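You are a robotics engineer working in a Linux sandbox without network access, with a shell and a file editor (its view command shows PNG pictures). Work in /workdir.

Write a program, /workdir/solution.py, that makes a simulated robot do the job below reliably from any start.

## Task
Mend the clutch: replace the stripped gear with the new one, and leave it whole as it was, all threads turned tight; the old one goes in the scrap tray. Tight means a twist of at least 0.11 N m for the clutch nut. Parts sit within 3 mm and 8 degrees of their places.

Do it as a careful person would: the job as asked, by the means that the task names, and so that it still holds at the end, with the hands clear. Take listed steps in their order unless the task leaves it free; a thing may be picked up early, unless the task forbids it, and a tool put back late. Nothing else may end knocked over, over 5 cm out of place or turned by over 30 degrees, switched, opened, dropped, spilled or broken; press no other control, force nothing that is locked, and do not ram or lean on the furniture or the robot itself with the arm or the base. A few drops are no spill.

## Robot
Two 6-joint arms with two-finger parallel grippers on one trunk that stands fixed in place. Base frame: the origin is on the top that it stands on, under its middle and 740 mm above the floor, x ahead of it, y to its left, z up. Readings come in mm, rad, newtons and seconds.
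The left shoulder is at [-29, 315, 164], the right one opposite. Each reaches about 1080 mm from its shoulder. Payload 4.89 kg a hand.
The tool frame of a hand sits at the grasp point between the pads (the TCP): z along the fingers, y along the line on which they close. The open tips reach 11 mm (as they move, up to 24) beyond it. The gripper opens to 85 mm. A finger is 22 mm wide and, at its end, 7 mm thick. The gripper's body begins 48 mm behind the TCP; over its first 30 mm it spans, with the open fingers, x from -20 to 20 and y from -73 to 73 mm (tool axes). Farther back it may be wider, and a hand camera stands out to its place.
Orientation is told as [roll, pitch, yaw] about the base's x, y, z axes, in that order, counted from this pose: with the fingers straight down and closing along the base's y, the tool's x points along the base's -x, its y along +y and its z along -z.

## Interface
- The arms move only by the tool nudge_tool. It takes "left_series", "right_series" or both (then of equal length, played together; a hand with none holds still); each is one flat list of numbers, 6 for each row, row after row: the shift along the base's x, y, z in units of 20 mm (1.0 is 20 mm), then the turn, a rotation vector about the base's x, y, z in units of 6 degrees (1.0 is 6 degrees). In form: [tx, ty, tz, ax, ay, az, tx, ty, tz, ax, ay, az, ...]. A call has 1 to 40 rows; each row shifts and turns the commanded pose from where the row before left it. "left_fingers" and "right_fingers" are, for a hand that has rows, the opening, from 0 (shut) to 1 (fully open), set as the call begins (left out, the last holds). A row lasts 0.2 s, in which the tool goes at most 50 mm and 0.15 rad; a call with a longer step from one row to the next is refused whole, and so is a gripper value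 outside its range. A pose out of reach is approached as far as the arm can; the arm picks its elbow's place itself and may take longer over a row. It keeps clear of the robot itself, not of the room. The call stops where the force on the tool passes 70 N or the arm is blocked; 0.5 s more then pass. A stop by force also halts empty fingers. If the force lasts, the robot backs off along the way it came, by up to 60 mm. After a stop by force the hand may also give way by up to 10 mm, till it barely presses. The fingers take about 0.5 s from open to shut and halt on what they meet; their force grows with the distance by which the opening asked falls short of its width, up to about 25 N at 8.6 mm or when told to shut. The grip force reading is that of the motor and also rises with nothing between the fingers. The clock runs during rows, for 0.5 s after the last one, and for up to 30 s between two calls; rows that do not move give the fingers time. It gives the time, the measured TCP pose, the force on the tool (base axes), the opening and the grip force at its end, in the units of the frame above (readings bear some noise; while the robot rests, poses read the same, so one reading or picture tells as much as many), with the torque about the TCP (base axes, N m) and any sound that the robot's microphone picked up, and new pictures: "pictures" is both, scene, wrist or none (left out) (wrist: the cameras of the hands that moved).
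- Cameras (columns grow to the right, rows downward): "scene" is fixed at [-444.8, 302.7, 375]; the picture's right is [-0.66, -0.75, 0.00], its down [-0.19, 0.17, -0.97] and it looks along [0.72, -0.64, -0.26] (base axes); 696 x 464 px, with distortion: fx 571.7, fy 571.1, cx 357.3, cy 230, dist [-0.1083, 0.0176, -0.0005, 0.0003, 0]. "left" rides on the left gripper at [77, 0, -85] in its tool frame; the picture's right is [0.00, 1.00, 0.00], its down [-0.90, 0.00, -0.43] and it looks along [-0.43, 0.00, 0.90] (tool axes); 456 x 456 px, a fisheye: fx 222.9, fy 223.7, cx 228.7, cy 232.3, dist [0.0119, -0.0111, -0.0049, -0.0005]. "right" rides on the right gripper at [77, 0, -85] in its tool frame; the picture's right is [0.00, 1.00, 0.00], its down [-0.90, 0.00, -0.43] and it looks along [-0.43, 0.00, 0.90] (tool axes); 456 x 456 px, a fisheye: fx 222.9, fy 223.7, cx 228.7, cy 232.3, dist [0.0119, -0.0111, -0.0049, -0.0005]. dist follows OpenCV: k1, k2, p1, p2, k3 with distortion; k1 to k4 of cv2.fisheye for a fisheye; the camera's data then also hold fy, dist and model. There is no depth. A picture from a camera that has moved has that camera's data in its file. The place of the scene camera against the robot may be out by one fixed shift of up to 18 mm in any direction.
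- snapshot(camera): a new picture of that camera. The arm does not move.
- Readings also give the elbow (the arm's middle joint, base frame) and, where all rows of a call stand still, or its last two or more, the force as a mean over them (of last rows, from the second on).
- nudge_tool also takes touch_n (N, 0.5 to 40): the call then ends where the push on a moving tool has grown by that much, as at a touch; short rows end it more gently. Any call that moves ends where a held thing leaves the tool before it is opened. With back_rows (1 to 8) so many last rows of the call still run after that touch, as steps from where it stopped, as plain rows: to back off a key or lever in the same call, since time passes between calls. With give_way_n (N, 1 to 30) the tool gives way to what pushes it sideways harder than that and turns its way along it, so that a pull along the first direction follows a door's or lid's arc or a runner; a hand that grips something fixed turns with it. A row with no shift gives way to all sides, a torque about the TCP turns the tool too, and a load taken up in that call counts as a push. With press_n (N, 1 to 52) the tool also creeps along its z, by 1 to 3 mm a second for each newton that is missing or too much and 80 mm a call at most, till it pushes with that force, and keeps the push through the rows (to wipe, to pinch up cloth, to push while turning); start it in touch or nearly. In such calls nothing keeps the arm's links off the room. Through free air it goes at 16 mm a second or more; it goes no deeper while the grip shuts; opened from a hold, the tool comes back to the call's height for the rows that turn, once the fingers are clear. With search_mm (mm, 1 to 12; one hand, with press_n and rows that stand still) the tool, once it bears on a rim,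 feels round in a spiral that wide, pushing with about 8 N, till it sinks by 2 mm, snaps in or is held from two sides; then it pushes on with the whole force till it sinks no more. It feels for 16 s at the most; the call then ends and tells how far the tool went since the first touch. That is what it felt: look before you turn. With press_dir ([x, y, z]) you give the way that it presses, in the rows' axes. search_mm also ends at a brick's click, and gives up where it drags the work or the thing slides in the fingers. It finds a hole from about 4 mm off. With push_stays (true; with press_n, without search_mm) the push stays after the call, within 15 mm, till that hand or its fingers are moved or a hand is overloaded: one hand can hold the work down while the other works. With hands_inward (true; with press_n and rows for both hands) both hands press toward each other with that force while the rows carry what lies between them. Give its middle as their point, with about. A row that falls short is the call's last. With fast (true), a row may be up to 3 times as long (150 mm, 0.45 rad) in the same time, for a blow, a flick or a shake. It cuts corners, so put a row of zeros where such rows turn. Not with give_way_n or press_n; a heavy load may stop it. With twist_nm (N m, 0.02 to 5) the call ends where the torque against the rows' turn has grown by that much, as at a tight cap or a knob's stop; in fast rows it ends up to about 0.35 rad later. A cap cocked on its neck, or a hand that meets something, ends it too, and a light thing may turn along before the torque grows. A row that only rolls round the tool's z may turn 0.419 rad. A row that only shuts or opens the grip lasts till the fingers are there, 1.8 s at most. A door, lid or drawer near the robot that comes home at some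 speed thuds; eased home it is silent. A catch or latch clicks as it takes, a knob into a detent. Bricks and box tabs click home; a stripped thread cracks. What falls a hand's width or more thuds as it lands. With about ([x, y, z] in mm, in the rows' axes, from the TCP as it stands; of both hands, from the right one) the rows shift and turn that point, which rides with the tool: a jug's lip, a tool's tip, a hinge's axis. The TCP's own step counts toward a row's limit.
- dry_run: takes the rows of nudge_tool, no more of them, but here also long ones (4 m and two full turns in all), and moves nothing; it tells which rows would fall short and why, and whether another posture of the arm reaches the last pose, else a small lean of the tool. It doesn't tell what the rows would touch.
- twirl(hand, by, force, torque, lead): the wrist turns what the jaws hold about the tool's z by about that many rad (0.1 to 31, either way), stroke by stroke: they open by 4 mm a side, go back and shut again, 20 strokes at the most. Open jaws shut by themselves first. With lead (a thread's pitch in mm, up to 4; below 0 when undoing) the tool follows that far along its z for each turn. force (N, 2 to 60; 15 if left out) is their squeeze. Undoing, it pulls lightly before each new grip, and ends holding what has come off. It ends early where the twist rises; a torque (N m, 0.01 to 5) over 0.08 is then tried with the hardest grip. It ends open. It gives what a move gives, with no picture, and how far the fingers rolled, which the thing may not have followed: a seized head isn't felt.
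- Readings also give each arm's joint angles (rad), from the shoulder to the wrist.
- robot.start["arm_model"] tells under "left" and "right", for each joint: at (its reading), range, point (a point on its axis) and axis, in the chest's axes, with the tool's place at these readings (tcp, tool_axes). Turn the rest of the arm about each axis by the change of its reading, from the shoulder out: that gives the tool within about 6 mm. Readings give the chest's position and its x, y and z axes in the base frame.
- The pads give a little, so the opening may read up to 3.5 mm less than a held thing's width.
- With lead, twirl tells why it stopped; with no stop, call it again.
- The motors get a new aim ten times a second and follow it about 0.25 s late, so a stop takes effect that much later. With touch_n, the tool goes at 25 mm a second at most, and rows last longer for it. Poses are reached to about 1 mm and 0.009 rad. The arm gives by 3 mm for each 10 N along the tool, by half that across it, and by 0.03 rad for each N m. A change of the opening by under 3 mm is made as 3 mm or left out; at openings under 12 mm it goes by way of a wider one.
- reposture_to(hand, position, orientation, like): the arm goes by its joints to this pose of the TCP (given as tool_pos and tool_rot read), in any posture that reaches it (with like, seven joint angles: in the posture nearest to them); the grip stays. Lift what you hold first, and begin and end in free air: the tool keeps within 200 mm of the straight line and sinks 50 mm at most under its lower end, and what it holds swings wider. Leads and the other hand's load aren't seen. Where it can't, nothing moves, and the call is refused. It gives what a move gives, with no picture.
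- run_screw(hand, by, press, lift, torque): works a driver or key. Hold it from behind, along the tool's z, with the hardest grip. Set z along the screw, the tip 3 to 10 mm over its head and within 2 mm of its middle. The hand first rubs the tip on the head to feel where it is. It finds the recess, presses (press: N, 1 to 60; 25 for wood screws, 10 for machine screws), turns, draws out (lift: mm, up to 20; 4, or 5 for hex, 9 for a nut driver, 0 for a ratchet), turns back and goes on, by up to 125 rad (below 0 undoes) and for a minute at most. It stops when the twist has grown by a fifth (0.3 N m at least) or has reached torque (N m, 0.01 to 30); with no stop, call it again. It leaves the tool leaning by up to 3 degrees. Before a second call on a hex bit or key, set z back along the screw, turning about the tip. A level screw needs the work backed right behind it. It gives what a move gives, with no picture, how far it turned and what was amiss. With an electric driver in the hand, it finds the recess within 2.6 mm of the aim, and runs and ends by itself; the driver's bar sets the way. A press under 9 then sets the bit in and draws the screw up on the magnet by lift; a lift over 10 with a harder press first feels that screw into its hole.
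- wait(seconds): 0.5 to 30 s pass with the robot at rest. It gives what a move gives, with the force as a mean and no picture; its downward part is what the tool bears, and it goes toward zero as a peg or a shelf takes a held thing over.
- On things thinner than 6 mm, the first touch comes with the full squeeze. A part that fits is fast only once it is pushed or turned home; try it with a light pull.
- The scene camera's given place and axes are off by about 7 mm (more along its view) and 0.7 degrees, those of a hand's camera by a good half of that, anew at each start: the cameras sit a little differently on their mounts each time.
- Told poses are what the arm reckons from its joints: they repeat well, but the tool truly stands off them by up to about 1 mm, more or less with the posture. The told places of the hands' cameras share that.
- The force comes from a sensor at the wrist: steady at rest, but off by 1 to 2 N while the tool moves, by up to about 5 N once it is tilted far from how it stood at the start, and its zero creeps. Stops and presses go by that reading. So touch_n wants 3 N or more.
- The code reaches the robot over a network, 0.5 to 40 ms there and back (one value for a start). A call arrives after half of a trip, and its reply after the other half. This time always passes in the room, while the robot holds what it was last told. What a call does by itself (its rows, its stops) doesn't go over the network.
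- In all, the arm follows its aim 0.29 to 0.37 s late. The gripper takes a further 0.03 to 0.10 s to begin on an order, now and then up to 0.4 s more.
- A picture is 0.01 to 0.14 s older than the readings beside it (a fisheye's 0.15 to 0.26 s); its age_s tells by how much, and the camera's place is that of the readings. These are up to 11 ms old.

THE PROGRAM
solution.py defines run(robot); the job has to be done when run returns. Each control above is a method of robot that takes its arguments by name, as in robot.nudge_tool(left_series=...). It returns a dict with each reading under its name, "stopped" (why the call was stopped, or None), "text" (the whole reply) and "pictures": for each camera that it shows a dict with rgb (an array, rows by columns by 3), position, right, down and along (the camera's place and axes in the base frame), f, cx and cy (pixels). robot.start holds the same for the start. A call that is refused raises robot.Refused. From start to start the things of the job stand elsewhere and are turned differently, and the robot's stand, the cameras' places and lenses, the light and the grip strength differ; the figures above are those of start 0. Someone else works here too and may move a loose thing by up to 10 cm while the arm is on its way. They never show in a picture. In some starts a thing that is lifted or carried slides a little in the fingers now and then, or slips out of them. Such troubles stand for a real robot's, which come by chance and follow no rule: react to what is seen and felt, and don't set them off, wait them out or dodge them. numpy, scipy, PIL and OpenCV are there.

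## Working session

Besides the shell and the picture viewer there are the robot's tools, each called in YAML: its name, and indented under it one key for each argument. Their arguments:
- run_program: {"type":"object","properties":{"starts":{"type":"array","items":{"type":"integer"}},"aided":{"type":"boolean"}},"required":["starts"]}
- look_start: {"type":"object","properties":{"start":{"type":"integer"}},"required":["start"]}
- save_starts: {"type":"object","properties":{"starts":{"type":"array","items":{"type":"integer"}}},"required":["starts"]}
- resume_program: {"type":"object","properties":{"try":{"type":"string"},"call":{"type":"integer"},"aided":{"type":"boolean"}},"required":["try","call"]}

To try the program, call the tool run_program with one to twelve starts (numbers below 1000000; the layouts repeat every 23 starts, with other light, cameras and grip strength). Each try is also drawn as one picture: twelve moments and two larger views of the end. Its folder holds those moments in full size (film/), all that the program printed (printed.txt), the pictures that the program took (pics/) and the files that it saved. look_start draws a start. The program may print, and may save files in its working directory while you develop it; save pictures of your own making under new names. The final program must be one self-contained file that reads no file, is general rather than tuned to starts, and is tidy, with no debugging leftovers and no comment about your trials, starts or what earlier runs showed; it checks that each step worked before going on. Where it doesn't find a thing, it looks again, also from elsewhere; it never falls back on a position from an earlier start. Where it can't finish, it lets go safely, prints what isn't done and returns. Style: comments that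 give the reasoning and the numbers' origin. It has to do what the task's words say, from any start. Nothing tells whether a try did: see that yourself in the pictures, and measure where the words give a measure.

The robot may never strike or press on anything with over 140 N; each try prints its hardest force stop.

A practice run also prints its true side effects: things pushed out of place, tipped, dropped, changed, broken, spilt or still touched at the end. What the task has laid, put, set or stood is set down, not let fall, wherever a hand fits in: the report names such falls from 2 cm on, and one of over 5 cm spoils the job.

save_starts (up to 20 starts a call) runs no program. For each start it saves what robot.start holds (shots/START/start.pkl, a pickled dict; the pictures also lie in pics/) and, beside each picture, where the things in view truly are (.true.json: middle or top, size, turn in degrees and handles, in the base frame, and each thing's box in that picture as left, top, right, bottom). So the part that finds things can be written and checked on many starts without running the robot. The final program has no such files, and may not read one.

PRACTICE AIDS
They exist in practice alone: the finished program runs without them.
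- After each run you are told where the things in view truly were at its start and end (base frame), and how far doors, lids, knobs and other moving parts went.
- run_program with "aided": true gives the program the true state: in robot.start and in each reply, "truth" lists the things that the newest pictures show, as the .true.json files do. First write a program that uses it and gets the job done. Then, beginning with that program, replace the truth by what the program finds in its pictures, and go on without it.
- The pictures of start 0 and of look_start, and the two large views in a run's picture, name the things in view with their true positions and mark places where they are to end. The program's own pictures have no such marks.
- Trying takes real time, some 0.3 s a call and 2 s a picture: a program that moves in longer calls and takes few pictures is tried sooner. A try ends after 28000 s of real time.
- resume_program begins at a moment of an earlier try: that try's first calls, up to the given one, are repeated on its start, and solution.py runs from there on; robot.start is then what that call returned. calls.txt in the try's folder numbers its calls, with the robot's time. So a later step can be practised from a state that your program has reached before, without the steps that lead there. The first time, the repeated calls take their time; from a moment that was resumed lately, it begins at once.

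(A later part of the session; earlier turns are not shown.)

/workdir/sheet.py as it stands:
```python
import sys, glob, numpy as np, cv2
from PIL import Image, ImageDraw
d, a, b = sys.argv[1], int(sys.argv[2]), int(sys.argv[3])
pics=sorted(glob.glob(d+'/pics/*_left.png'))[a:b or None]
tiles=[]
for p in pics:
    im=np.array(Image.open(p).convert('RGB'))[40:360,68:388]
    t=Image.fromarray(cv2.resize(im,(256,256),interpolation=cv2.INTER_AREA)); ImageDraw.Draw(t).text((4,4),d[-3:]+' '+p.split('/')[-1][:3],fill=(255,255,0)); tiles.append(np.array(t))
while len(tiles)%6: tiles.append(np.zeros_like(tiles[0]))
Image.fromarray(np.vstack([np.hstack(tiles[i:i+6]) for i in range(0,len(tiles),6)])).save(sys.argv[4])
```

run_program:
  starts: [2001,3502,47013,58204,69315,70426,81537,92648,103759,214860,325971,436082]

```text
start 2001: the program ran to its end; ended at 616 s after 482 calls; force stops 0; side effects: none; picture: runs/056_start2001/film.png
truly, at the start (base frame, mm): drive unit middle [109.0, -219.0, 51.0], turned -76.0 degrees; new gear middle [155.0, -342.0, 17.0], turned -84.0 degrees; pressure plate middle [109.0, -221.0, 71.0], turned -76.0 degrees; clutch spring middle [109.0, -221.0, 85.0], turned -76.0 degrees; clutch nut middle [109.0, -221.0, 98.0], turned -76.0 degrees; stripped gear middle [109.0, -221.0, 62.0], turned -76.0 degrees; scrap tray top [200.0, -25.0, 4.0], turned -90.0 degrees; leaflet middle [382.0, -156.0, 133.0], turned -87.0 degrees; scrap tray middle [200.0, -25.0, 11.0], turned -90.0 degrees; gear stand middle [155.0, -342.0, 9.0], turned -84.0 degrees
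truly, at the end (base frame, mm): drive unit middle [114.0, -223.0, 51.0], turned -73.0 degrees; new gear middle [115.0, -225.0, 61.0], turned 3.0 degrees; pressure plate middle [115.0, -225.0, 71.0], turned -86.0 degrees; clutch spring middle [115.0, -225.0, 85.0], turned -74.0 degrees; clutch nut middle [115.0, -225.0, 98.0], turned -4.0 degrees; stripped gear middle [200.0, -25.0, 8.0], turned 4.0 degrees; scrap tray top [200.0, -25.0, 4.0], turned -90.0 degrees; leaflet middle [382.0, -156.0, 133.0], turned -87.0 degrees; scrap tray middle [200.0, -25.0, 11.0], turned -90.0 degrees; gear stand middle [155.0, -342.0, 9.0], turned -84.0 degrees
The clutch is mended.

start 3502: the program ran to its end; ended at 597 s after 417 calls; force stops 0; side effects: none; picture: runs/056_start3502/film.png
truly, at the start (base frame, mm): drive unit middle [58.0, -182.0, 51.0], turned -126.0 degrees; new gear middle [192.0, -312.0, 17.0], turned -103.0 degrees; pressure plate middle [57.0, -183.0, 71.0], turned -126.0 degrees; clutch nut middle [57.0, -183.0, 98.0], turned -126.0 degrees; stripped gear middle [57.0, -183.0, 62.0], turned -126.0 degrees; scrap tray top [200.0, -25.0, 4.0], turned -90.0 degrees; leaflet middle [395.0, -129.0, 133.0], turned -99.0 degrees; gear stand middle [192.0, -312.0, 9.0], turned -103.0 degrees; scrap tray middle [200.0, -25.0, 11.0], turned -90.0 degrees
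truly, at the end (base frame, mm): drive unit middle [61.0, -184.0, 51.0], turned -127.0 degrees; new gear middle [60.0, -185.0, 61.0], turned -49.0 degrees; pressure plate middle [59.0, -185.0, 71.0], turned -141.0 degrees; clutch nut middle [60.0, -185.0, 98.0], turned -62.0 degrees; stripped gear middle [200.0, -25.0, 8.0], turned -174.0 degrees; scrap tray top [200.0, -25.0, 4.0], turned -90.0 degrees; leaflet middle [395.0, -129.0, 133.0], turned -99.0 degrees; gear stand middle [192.0, -312.0, 9.0], turned -103.0 degrees; scrap tray middle [200.0, -25.0, 11.0], turned -90.0 degrees
The clutch is mended.

start 47013: the program ran to its end; ended at 612 s after 426 calls; force stops 0; side effects: none; picture: runs/056_start47013/film.png
truly, at the start (base frame, mm): drive unit middle [136.0, -205.0, 51.0], turned -86.0 degrees; new gear middle [161.0, -327.0, 17.0], turned -110.0 degrees; pressure plate middle [136.0, -207.0, 71.0], turned -86.0 degrees; clutch spring middle [136.0, -207.0, 85.0], turned -86.0 degrees; clutch nut middle [136.0, -207.0, 98.0], turned -86.0 degrees; stripped gear middle [136.0, -207.0, 62.0], turned -86.0 degrees; scrap tray top [150.0, -25.0, 4.0], turned -90.0 degrees; leaflet middle [329.0, -108.0, 133.0], turned -82.0 degrees; gear stand middle [161.0, -327.0, 9.0], turned -110.0 degrees; scrap tray middle [150.0, -25.0, 11.0], turned -90.0 degrees
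truly, at the end (base frame, mm): drive unit middle [140.0, -207.0, 51.0], turned -80.0 degrees; new gear middle [140.0, -209.0, 61.0], turned -76.0 degrees; pressure plate middle [140.0, -209.0, 71.0], turned -61.0 degrees; clutch spring middle [140.0, -209.0, 85.0], turned -122.0 degrees; clutch nut middle [140.0, -209.0, 98.0], turned -5.0 degrees; stripped gear middle [150.0, -26.0, 8.0], turned 5.0 degrees; scrap tray top [150.0, -25.0, 4.0], turned -90.0 degrees; leaflet middle [329.0, -108.0, 133.0], turned -82.0 degrees; gear stand middle [161.0, -327.0, 9.0], turned -110.0 degrees; scrap tray middle [150.0, -25.0, 11.0], turned -90.0 degrees
The clutch is mended.

start 58204: the program ran to its end; ended at 593 s after 409 calls; force stops 0; side effects: none; picture: runs/056_start58204/film.png
truly, at the start (base frame, mm): drive unit middle [266.0, -194.0, 51.0], turned -116.0 degrees; new gear middle [173.0, -331.0, 17.0], turned -101.0 degrees; pressure plate middle [265.0, -196.0, 71.0], turned -116.0 degrees; clutch spring middle [265.0, -196.0, 85.0], turned -116.0 degrees; clutch nut middle [265.0, -196.0, 98.0], turned -116.0 degrees; stripped gear middle [265.0, -196.0, 62.0], turned -116.0 degrees; scrap tray top [200.0, -25.0, 4.0], turned -90.0 degrees; leaflet middle [431.0, -164.0, 133.0], turned -90.0 degrees; scrap tray middle [200.0, -25.0, 11.0], turned -90.0 degrees; gear stand middle [173.0, -331.0, 9.0], turned -101.0 degrees
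truly, at the end (base frame, mm): drive unit middle [267.0, -197.0, 51.0], turned -116.0 degrees; new gear middle [266.0, -198.0, 61.0], turned -41.0 degrees; pressure plate middle [267.0, -199.0, 71.0], turned -120.0 degrees; clutch nut middle [267.0, -199.0, 98.0], turned -41.0 degrees; stripped gear middle [199.0, -25.0, 8.0], turned -175.0 degrees; scrap tray top [200.0, -25.0, 4.0], turned -90.0 degrees; leaflet middle [431.0, -164.0, 133.0], turned -90.0 degrees; scrap tray middle [200.0, -25.0, 11.0], turned -90.0 degrees; gear stand middle [173.0, -331.0, 9.0], turned -101.0 degrees
The clutch is mended.

start 69315: the program ran to its end; ended at 590 s after 412 calls; force stops 0; side effects: none; picture: runs/056_start69315/film.png
truly, at the start (base frame, mm): drive unit middle [83.0, -141.0, 51.0], turned -101.0 degrees; new gear middle [216.0, -352.0, 17.0], turned -113.0 degrees; pressure plate middle [82.0, -143.0, 71.0], turned -101.0 degrees; clutch spring middle [82.0, -143.0, 85.0], turned -101.0 degrees; clutch nut middle [82.0, -143.0, 98.0], turned -101.0 degrees; stripped gear middle [82.0, -143.0, 62.0], turned -101.0 degrees; scrap tray top [205.0, -220.0, 4.0], turned 57.0 degrees; leaflet middle [407.0, -196.0, 133.0], turned -93.0 degrees; scrap tray middle [205.0, -220.0, 11.0], turned 57.0 degrees
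truly, at the end (base frame, mm): drive unit middle [87.0, -139.0, 51.0], turned -106.0 degrees; new gear middle [86.0, -141.0, 61.0], turned -46.0 degrees; pressure plate middle [86.0, -141.0, 71.0], turned -102.0 degrees; clutch spring middle [86.0, -141.0, 85.0], turned 134.0 degrees; clutch nut middle [86.0, -141.0, 98.0], turned -48.0 degrees; stripped gear middle [205.0, -220.0, 8.0], turned -175.0 degrees; scrap tray top [205.0, -220.0, 4.0], turned 57.0 degrees; leaflet middle [407.0, -196.0, 133.0], turned -93.0 degrees; scrap tray middle [205.0, -220.0, 11.0], turned 57.0 degrees; gear stand middle [217.0, -350.0, 9.0], turned -113.0 degrees
The clutch is mended.

start 70426: the program ran to its end; ended at 643 s after 497 calls; force stops 0; side effects: none; picture: runs/056_start70426/film.png
truly, at the start (base frame, mm): drive unit middle [109.0, -219.0, 51.0], turned -76.0 degrees; new gear middle [155.0, -342.0, 17.0], turned -84.0 degrees; pressure plate middle [109.0, -221.0, 71.0], turned -76.0 degrees; clutch spring middle [109.0, -221.0, 85.0], turned -76.0 degrees; clutch nut middle [109.0, -221.0, 98.0], turned -76.0 degrees; stripped gear middle [109.0, -221.0, 62.0], turned -76.0 degrees; scrap tray top [200.0, -25.0, 4.0], turned -90.0 degrees; leaflet middle [382.0, -156.0, 133.0], turned -87.0 degrees; scrap tray middle [200.0, -25.0, 11.0], turned -90.0 degrees; gear stand middle [155.0, -342.0, 9.0], turned -84.0 degrees
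truly, at the end (base frame, mm): drive unit middle [111.0, -222.0, 51.0], turned -72.0 degrees; new gear middle [112.0, -224.0, 61.0], turned 5.0 degrees; pressure plate middle [112.0, -223.0, 71.0], turned -73.0 degrees; clutch spring middle [112.0, -223.0, 85.0], turned -73.0 degrees; clutch nut middle [112.0, -224.0, 98.0], turned 7.0 degrees; stripped gear middle [201.0, -25.0, 8.0], turned 5.0 degrees; scrap tray top [200.0, -25.0, 4.0], turned -90.0 degrees; leaflet middle [382.0, -156.0, 133.0], turned -87.0 degrees; scrap tray middle [200.0, -25.0, 11.0], turned -90.0 degrees; gear stand middle [154.0, -341.0, 9.0], turned -84.0 degrees
the fingers did not find the pressure plate; trying again
The clutch is mended.

start 81537: the program ran to its end; ended at 615 s after 403 calls; force stops 0; side effects: none; picture: runs/056_start81537/film.png
truly, at the start (base frame, mm): drive unit middle [127.0, -161.0, 51.0], turned -94.0 degrees; new gear middle [163.0, -313.0, 17.0], turned -127.0 degrees; pressure plate middle [127.0, -163.0, 71.0], turned -94.0 degrees; clutch nut middle [127.0, -163.0, 98.0], turned -94.0 degrees; stripped gear middle [127.0, -163.0, 62.0], turned -94.0 degrees; scrap tray top [200.0, -25.0, 4.0], turned -90.0 degrees; leaflet middle [377.0, -142.0, 133.0], turned -89.0 degrees; scrap tray middle [200.0, -25.0, 11.0], turned -90.0 degrees
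truly, at the end (base frame, mm): drive unit middle [130.0, -168.0, 51.0], turned -90.0 degrees; new gear middle [130.0, -170.0, 61.0], turned 138.0 degrees; pressure plate middle [129.0, -170.0, 71.0], turned -69.0 degrees; clutch nut middle [130.0, -170.0, 98.0], turned 0.0 degrees; stripped gear middle [200.0, -27.0, 8.0], turned 4.0 degrees; scrap tray top [200.0, -25.0, 4.0], turned -90.0 degrees; leaflet middle [377.0, -142.0, 133.0], turned -89.0 degrees; gear stand middle [163.0, -313.0, 9.0], turned -127.0 degrees; scrap tray middle [200.0, -25.0, 11.0], turned -90.0 degrees
The clutch is mended.

start 92648: the program ran to its end; ended at 586 s after 406 calls; force stops 0; side effects: none; picture: runs/056_start92648/film.png
truly, at the start (base frame, mm): drive unit middle [252.0, -166.0, 51.0], turned -66.0 degrees; new gear middle [229.0, -344.0, 17.0], turned -69.0 degrees; pressure plate middle [253.0, -168.0, 71.0], turned -66.0 degrees; clutch spring middle [253.0, -168.0, 85.0], turned -66.0 degrees; clutch nut middle [253.0, -168.0, 98.0], turned -66.0 degrees; stripped gear middle [253.0, -168.0, 62.0], turned -66.0 degrees; scrap tray top [113.0, -177.0, 4.0], turned -58.0 degrees; leaflet middle [419.0, -182.0, 133.0], turned -91.0 degrees; gear stand middle [229.0, -344.0, 9.0], turned -69.0 degrees
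truly, at the end (base frame, mm): drive unit middle [254.0, -168.0, 51.0], turned -67.0 degrees; new gear middle [255.0, -170.0, 61.0], turned -142.0 degrees; pressure plate middle [255.0, -170.0, 71.0], turned -70.0 degrees; clutch spring middle [255.0, -170.0, 85.0], turned -76.0 degrees; clutch nut middle [255.0, -170.0, 98.0], turned 64.0 degrees; stripped gear middle [113.0, -177.0, 8.0], turned -2.0 degrees; scrap tray top [113.0, -177.0, 4.0], turned -58.0 degrees; leaflet middle [419.0, -182.0, 133.0], turned -91.0 degrees; scrap tray middle [113.0, -177.0, 11.0], turned -58.0 degrees; gear stand middle [229.0, -344.0, 9.0], turned -69.0 degrees
The clutch is mended.

start 103759: the program ran to its end; ended at 589 s after 409 calls; force stops 0; side effects: none; picture: runs/056_start103759/film.png
truly, at the start (base frame, mm): drive unit middle [58.0, -182.0, 51.0], turned -126.0 degrees; new gear middle [192.0, -312.0, 17.0], turned -103.0 degrees; pressure plate middle [57.0, -183.0, 71.0], turned -126.0 degrees; clutch spring middle [57.0, -183.0, 85.0], turned -126.0 degrees; clutch nut middle [57.0, -183.0, 98.0], turned -126.0 degrees; stripped gear middle [57.0, -183.0, 62.0], turned -126.0 degrees; scrap tray top [200.0, -25.0, 4.0], turned -90.0 degrees; leaflet middle [395.0, -129.0, 133.0], turned -99.0 degrees; scrap tray middle [200.0, -25.0, 11.0], turned -90.0 degrees; gear stand middle [192.0, -312.0, 9.0], turned -103.0 degrees
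truly, at the end (base frame, mm): drive unit middle [62.0, -185.0, 51.0], turned -131.0 degrees; new gear middle [60.0, -187.0, 61.0], turned -58.0 degrees; pressure plate middle [60.0, -187.0, 71.0], turned -136.0 degrees; clutch spring middle [60.0, -187.0, 85.0], turned -115.0 degrees; clutch nut middle [60.0, -187.0, 98.0], turned -67.0 degrees; stripped gear middle [201.0, -25.0, 8.0], turned -175.0 degrees; scrap tray top [200.0, -25.0, 4.0], turned -90.0 degrees; leaflet middle [395.0, -129.0, 133.0], turned -99.0 degrees; gear stand middle [192.0, -311.0, 9.0], turned -103.0 degrees; scrap tray middle [200.0, -25.0, 11.0], turned -90.0 degrees
The clutch is mended.

start 214860: the program ran to its end; ended at 642 s after 457 calls; force stops 0; side effects: none; picture: runs/056_start214860/film.png
truly, at the start (base frame, mm): drive unit middle [289.0, -310.0, 51.0], turned -88.0 degrees; new gear middle [151.0, -313.0, 17.0], turned -100.0 degrees; pressure plate middle [289.0, -312.0, 71.0], turned -88.0 degrees; clutch spring middle [289.0, -312.0, 85.0], turned -88.0 degrees; clutch nut middle [289.0, -312.0, 98.0], turned -88.0 degrees; stripped gear middle [289.0, -312.0, 62.0], turned -88.0 degrees; scrap tray top [173.0, -171.0, 4.0], turned -111.0 degrees; leaflet middle [429.0, -190.0, 133.0], turned -90.0 degrees
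truly, at the end (base frame, mm): drive unit middle [295.0, -317.0, 51.0], turned -90.0 degrees; new gear middle [295.0, -319.0, 61.0], turned 165.0 degrees; pressure plate middle [295.0, -319.0, 71.0], turned -78.0 degrees; clutch nut middle [295.0, -319.0, 98.0], turned -24.0 degrees; stripped gear middle [173.0, -173.0, 8.0], turned 5.0 degrees; scrap tray top [173.0, -171.0, 4.0], turned -111.0 degrees; scrap tray middle [173.0, -171.0, 11.0], turned -111.0 degrees; leaflet middle [429.0, -190.0, 133.0], turned -90.0 degrees; gear stand middle [151.0, -313.0, 9.0], turned -100.0 degrees
the part slipped out of the fingers; trying again
The clutch is mended.

start 325971: the program ran to its end; ended at 613 s after 407 calls; force stops 0; side effects: none; picture: runs/056_start325971/film.png
truly, at the start (base frame, mm): drive unit middle [266.0, -177.0, 51.0], turned -74.0 degrees; new gear middle [255.0, -300.0, 17.0], turned -86.0 degrees; pressure plate middle [267.0, -179.0, 71.0], turned -74.0 degrees; clutch spring middle [267.0, -179.0, 85.0], turned -74.0 degrees; clutch nut middle [267.0, -179.0, 98.0], turned -74.0 degrees; stripped gear middle [267.0, -179.0, 62.0], turned -74.0 degrees; scrap tray top [110.0, -182.0, 4.0], turned -167.0 degrees; leaflet middle [430.0, -186.0, 133.0], turned -90.0 degrees; gear stand middle [255.0, -300.0, 9.0], turned -86.0 degrees
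truly, at the end (base frame, mm): drive unit middle [265.0, -179.0, 51.0], turned -75.0 degrees; new gear middle [265.0, -181.0, 61.0], turned 180.0 degrees; pressure plate middle [265.0, -181.0, 71.0], turned -85.0 degrees; clutch spring middle [265.0, -181.0, 85.0], turned -16.0 degrees; clutch nut middle [265.0, -181.0, 98.0], turned 3.0 degrees; stripped gear middle [111.0, -182.0, 8.0], turned 5.0 degrees; scrap tray top [110.0, -182.0, 4.0], turned -167.0 degrees; leaflet middle [430.0, -186.0, 133.0], turned -90.0 degrees; scrap tray middle [110.0, -182.0, 11.0], turned -167.0 degrees; gear stand middle [255.0, -300.0, 9.0], turned -86.0 degrees
The clutch is mended.

start 436082: the program ran to its end; ended at 618 s after 405 calls; force stops 0; side effects: none; picture: runs/056_start436082/film.png
truly, at the start (base frame, mm): drive unit middle [127.0, -161.0, 51.0], turned -94.0 degrees; new gear middle [163.0, -313.0, 17.0], turned -127.0 degrees; pressure plate middle [127.0, -163.0, 71.0], turned -94.0 degrees; clutch nut middle [127.0, -163.0, 98.0], turned -94.0 degrees; stripped gear middle [127.0, -163.0, 62.0], turned -94.0 degrees; scrap tray top [200.0, -25.0, 4.0], turned -90.0 degrees; leaflet middle [377.0, -142.0, 133.0], turned -89.0 degrees; scrap tray middle [200.0, -25.0, 11.0], turned -90.0 degrees
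truly, at the end (base frame, mm): drive unit middle [129.0, -163.0, 51.0], turned -95.0 degrees; new gear middle [128.0, -165.0, 61.0], turned -47.0 degrees; pressure plate middle [128.0, -165.0, 71.0], turned -90.0 degrees; clutch nut middle [128.0, -165.0, 98.0], turned -30.0 degrees; stripped gear middle [201.0, -26.0, 8.0], turned -175.0 degrees; scrap tray top [200.0, -25.0, 4.0], turned -90.0 degrees; leaflet middle [377.0, -142.0, 133.0], turned -89.0 degrees; gear stand middle [163.0, -313.0, 9.0], turned -127.0 degrees; scrap tray middle [200.0, -25.0, 11.0], turned -90.0 degrees
The clutch is mended.
```

```bash
cd /workdir && python - <<'EOF'
import glob, numpy as np, cv2
from PIL import Image, ImageDraw
tiles=[]
for d in sorted(glob.glob('runs/056_start*')):
    p=sorted(glob.glob(d+'/pics/*_left.png'))[-5]
    im=np.array(Image.open(p).convert('RGB'))[90:330,108:348]
    t=Image.fromarray(im); ImageDraw.Draw(t).text((4,4),d.split('start')[1],fill=(255,255,0)); tiles.append(np.array(t))
Image.fromarray(np.vstack([np.hstack(tiles[i:i+6]) for i in (0,6)])).save('sheet_a.png')
EOF
python sheet.py runs/056_start70426 17 29 /tmp/a.png; python sheet.py runs/056_start214860 16 40 /tmp/b.png
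python -c "
from PIL import Image; import numpy as np
Image.fromarray(np.vstack([np.array(Image.open(f'/tmp/{k}.png')) for k in 'ab'])).save('sheet_b.png')"; md5sum solution.py runs/056_start2001/solution.py; grep -n -i "debug\|truth\|open(\|start [0-9]\|trial\|earlier run" solution.py
```

```text
66c86903b5fd20b104b2a54939d170b1  solution.py
66c86903b5fd20b104b2a54939d170b1  runs/056_start2001/solution.py
```

View /workdir/sheet_a.png

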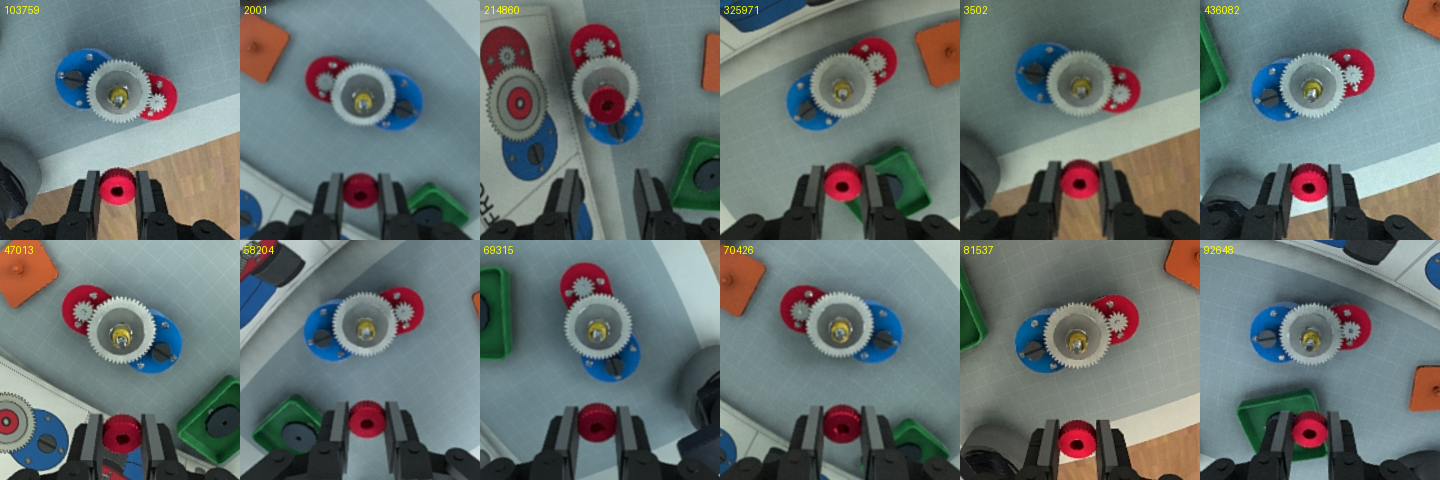

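View /workdir/sheet_b.png

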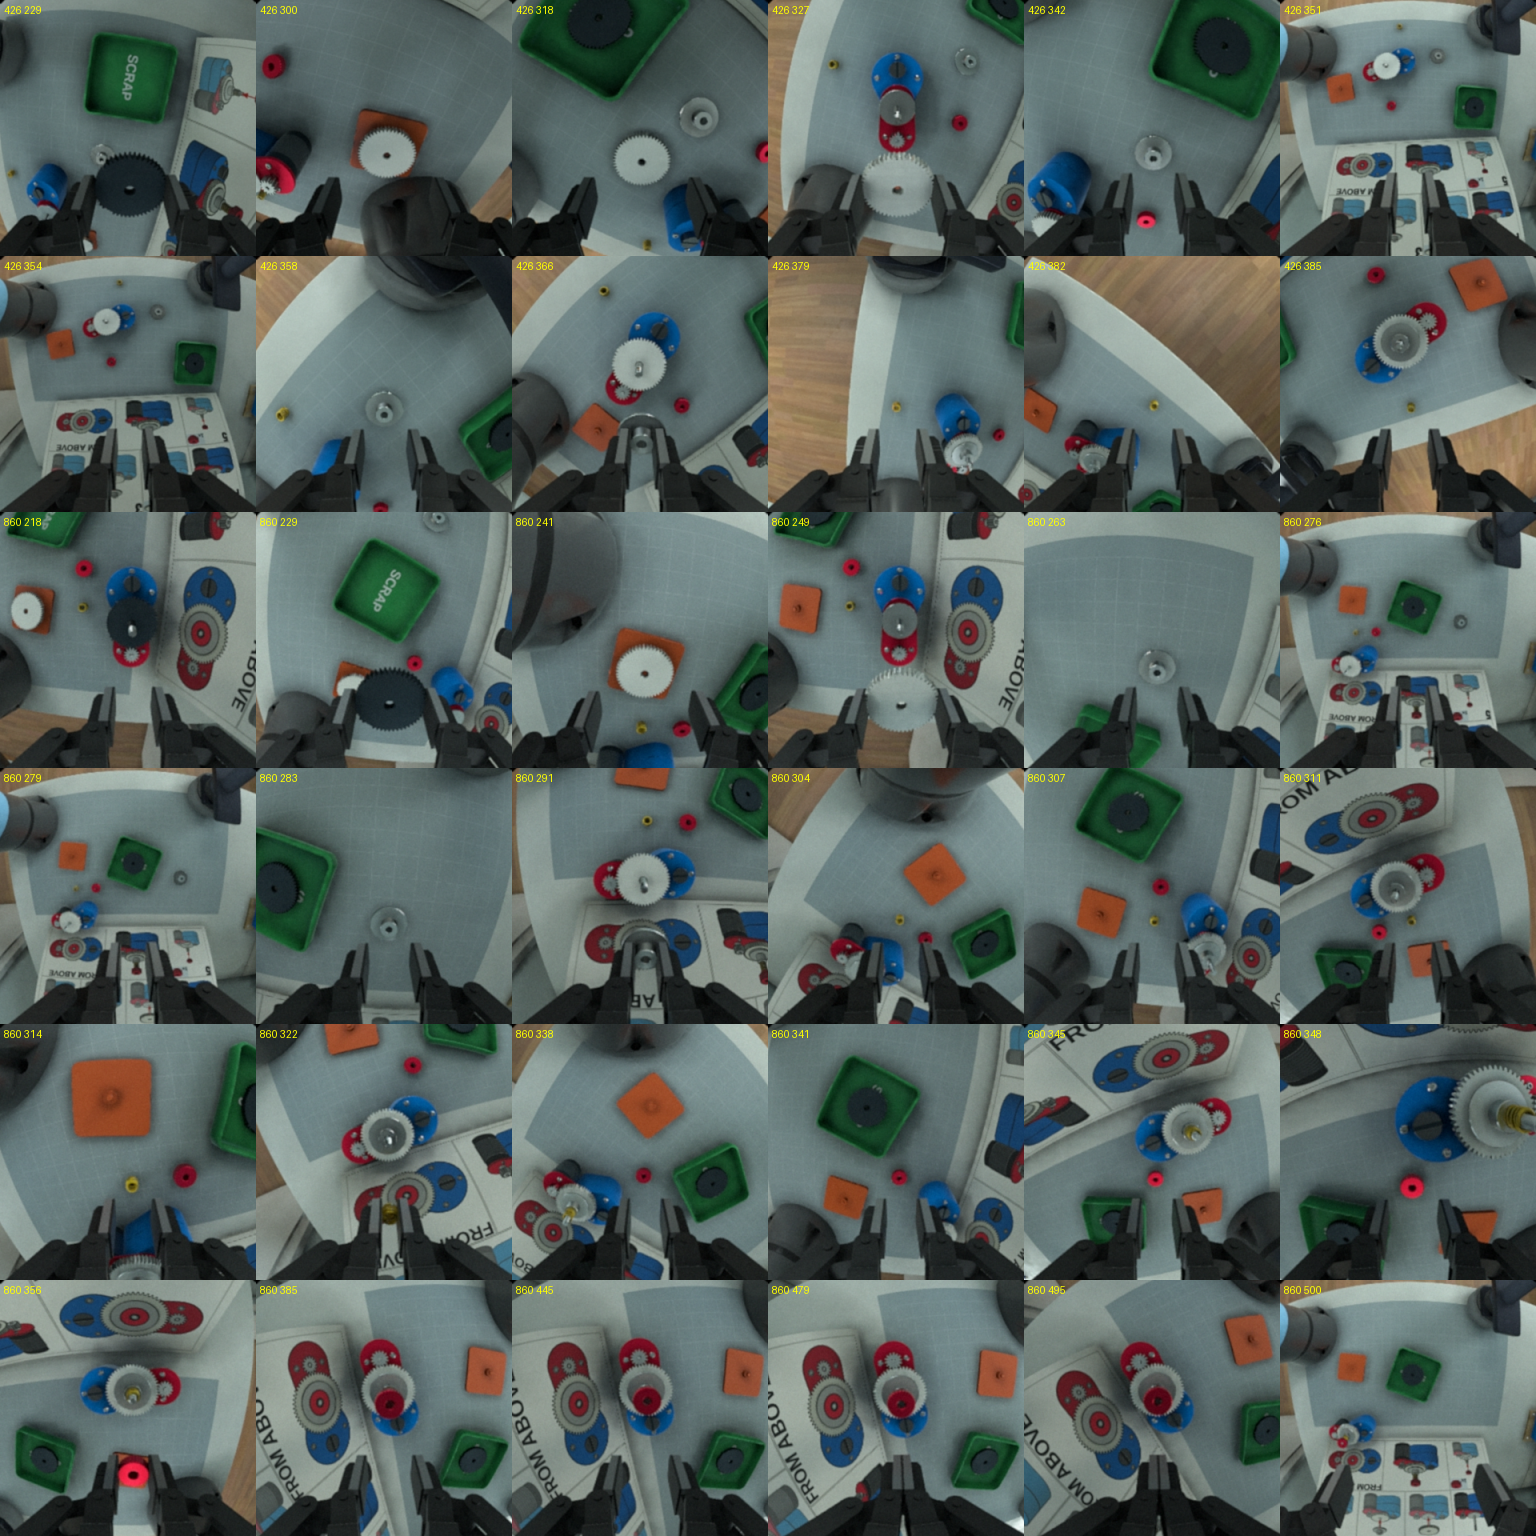

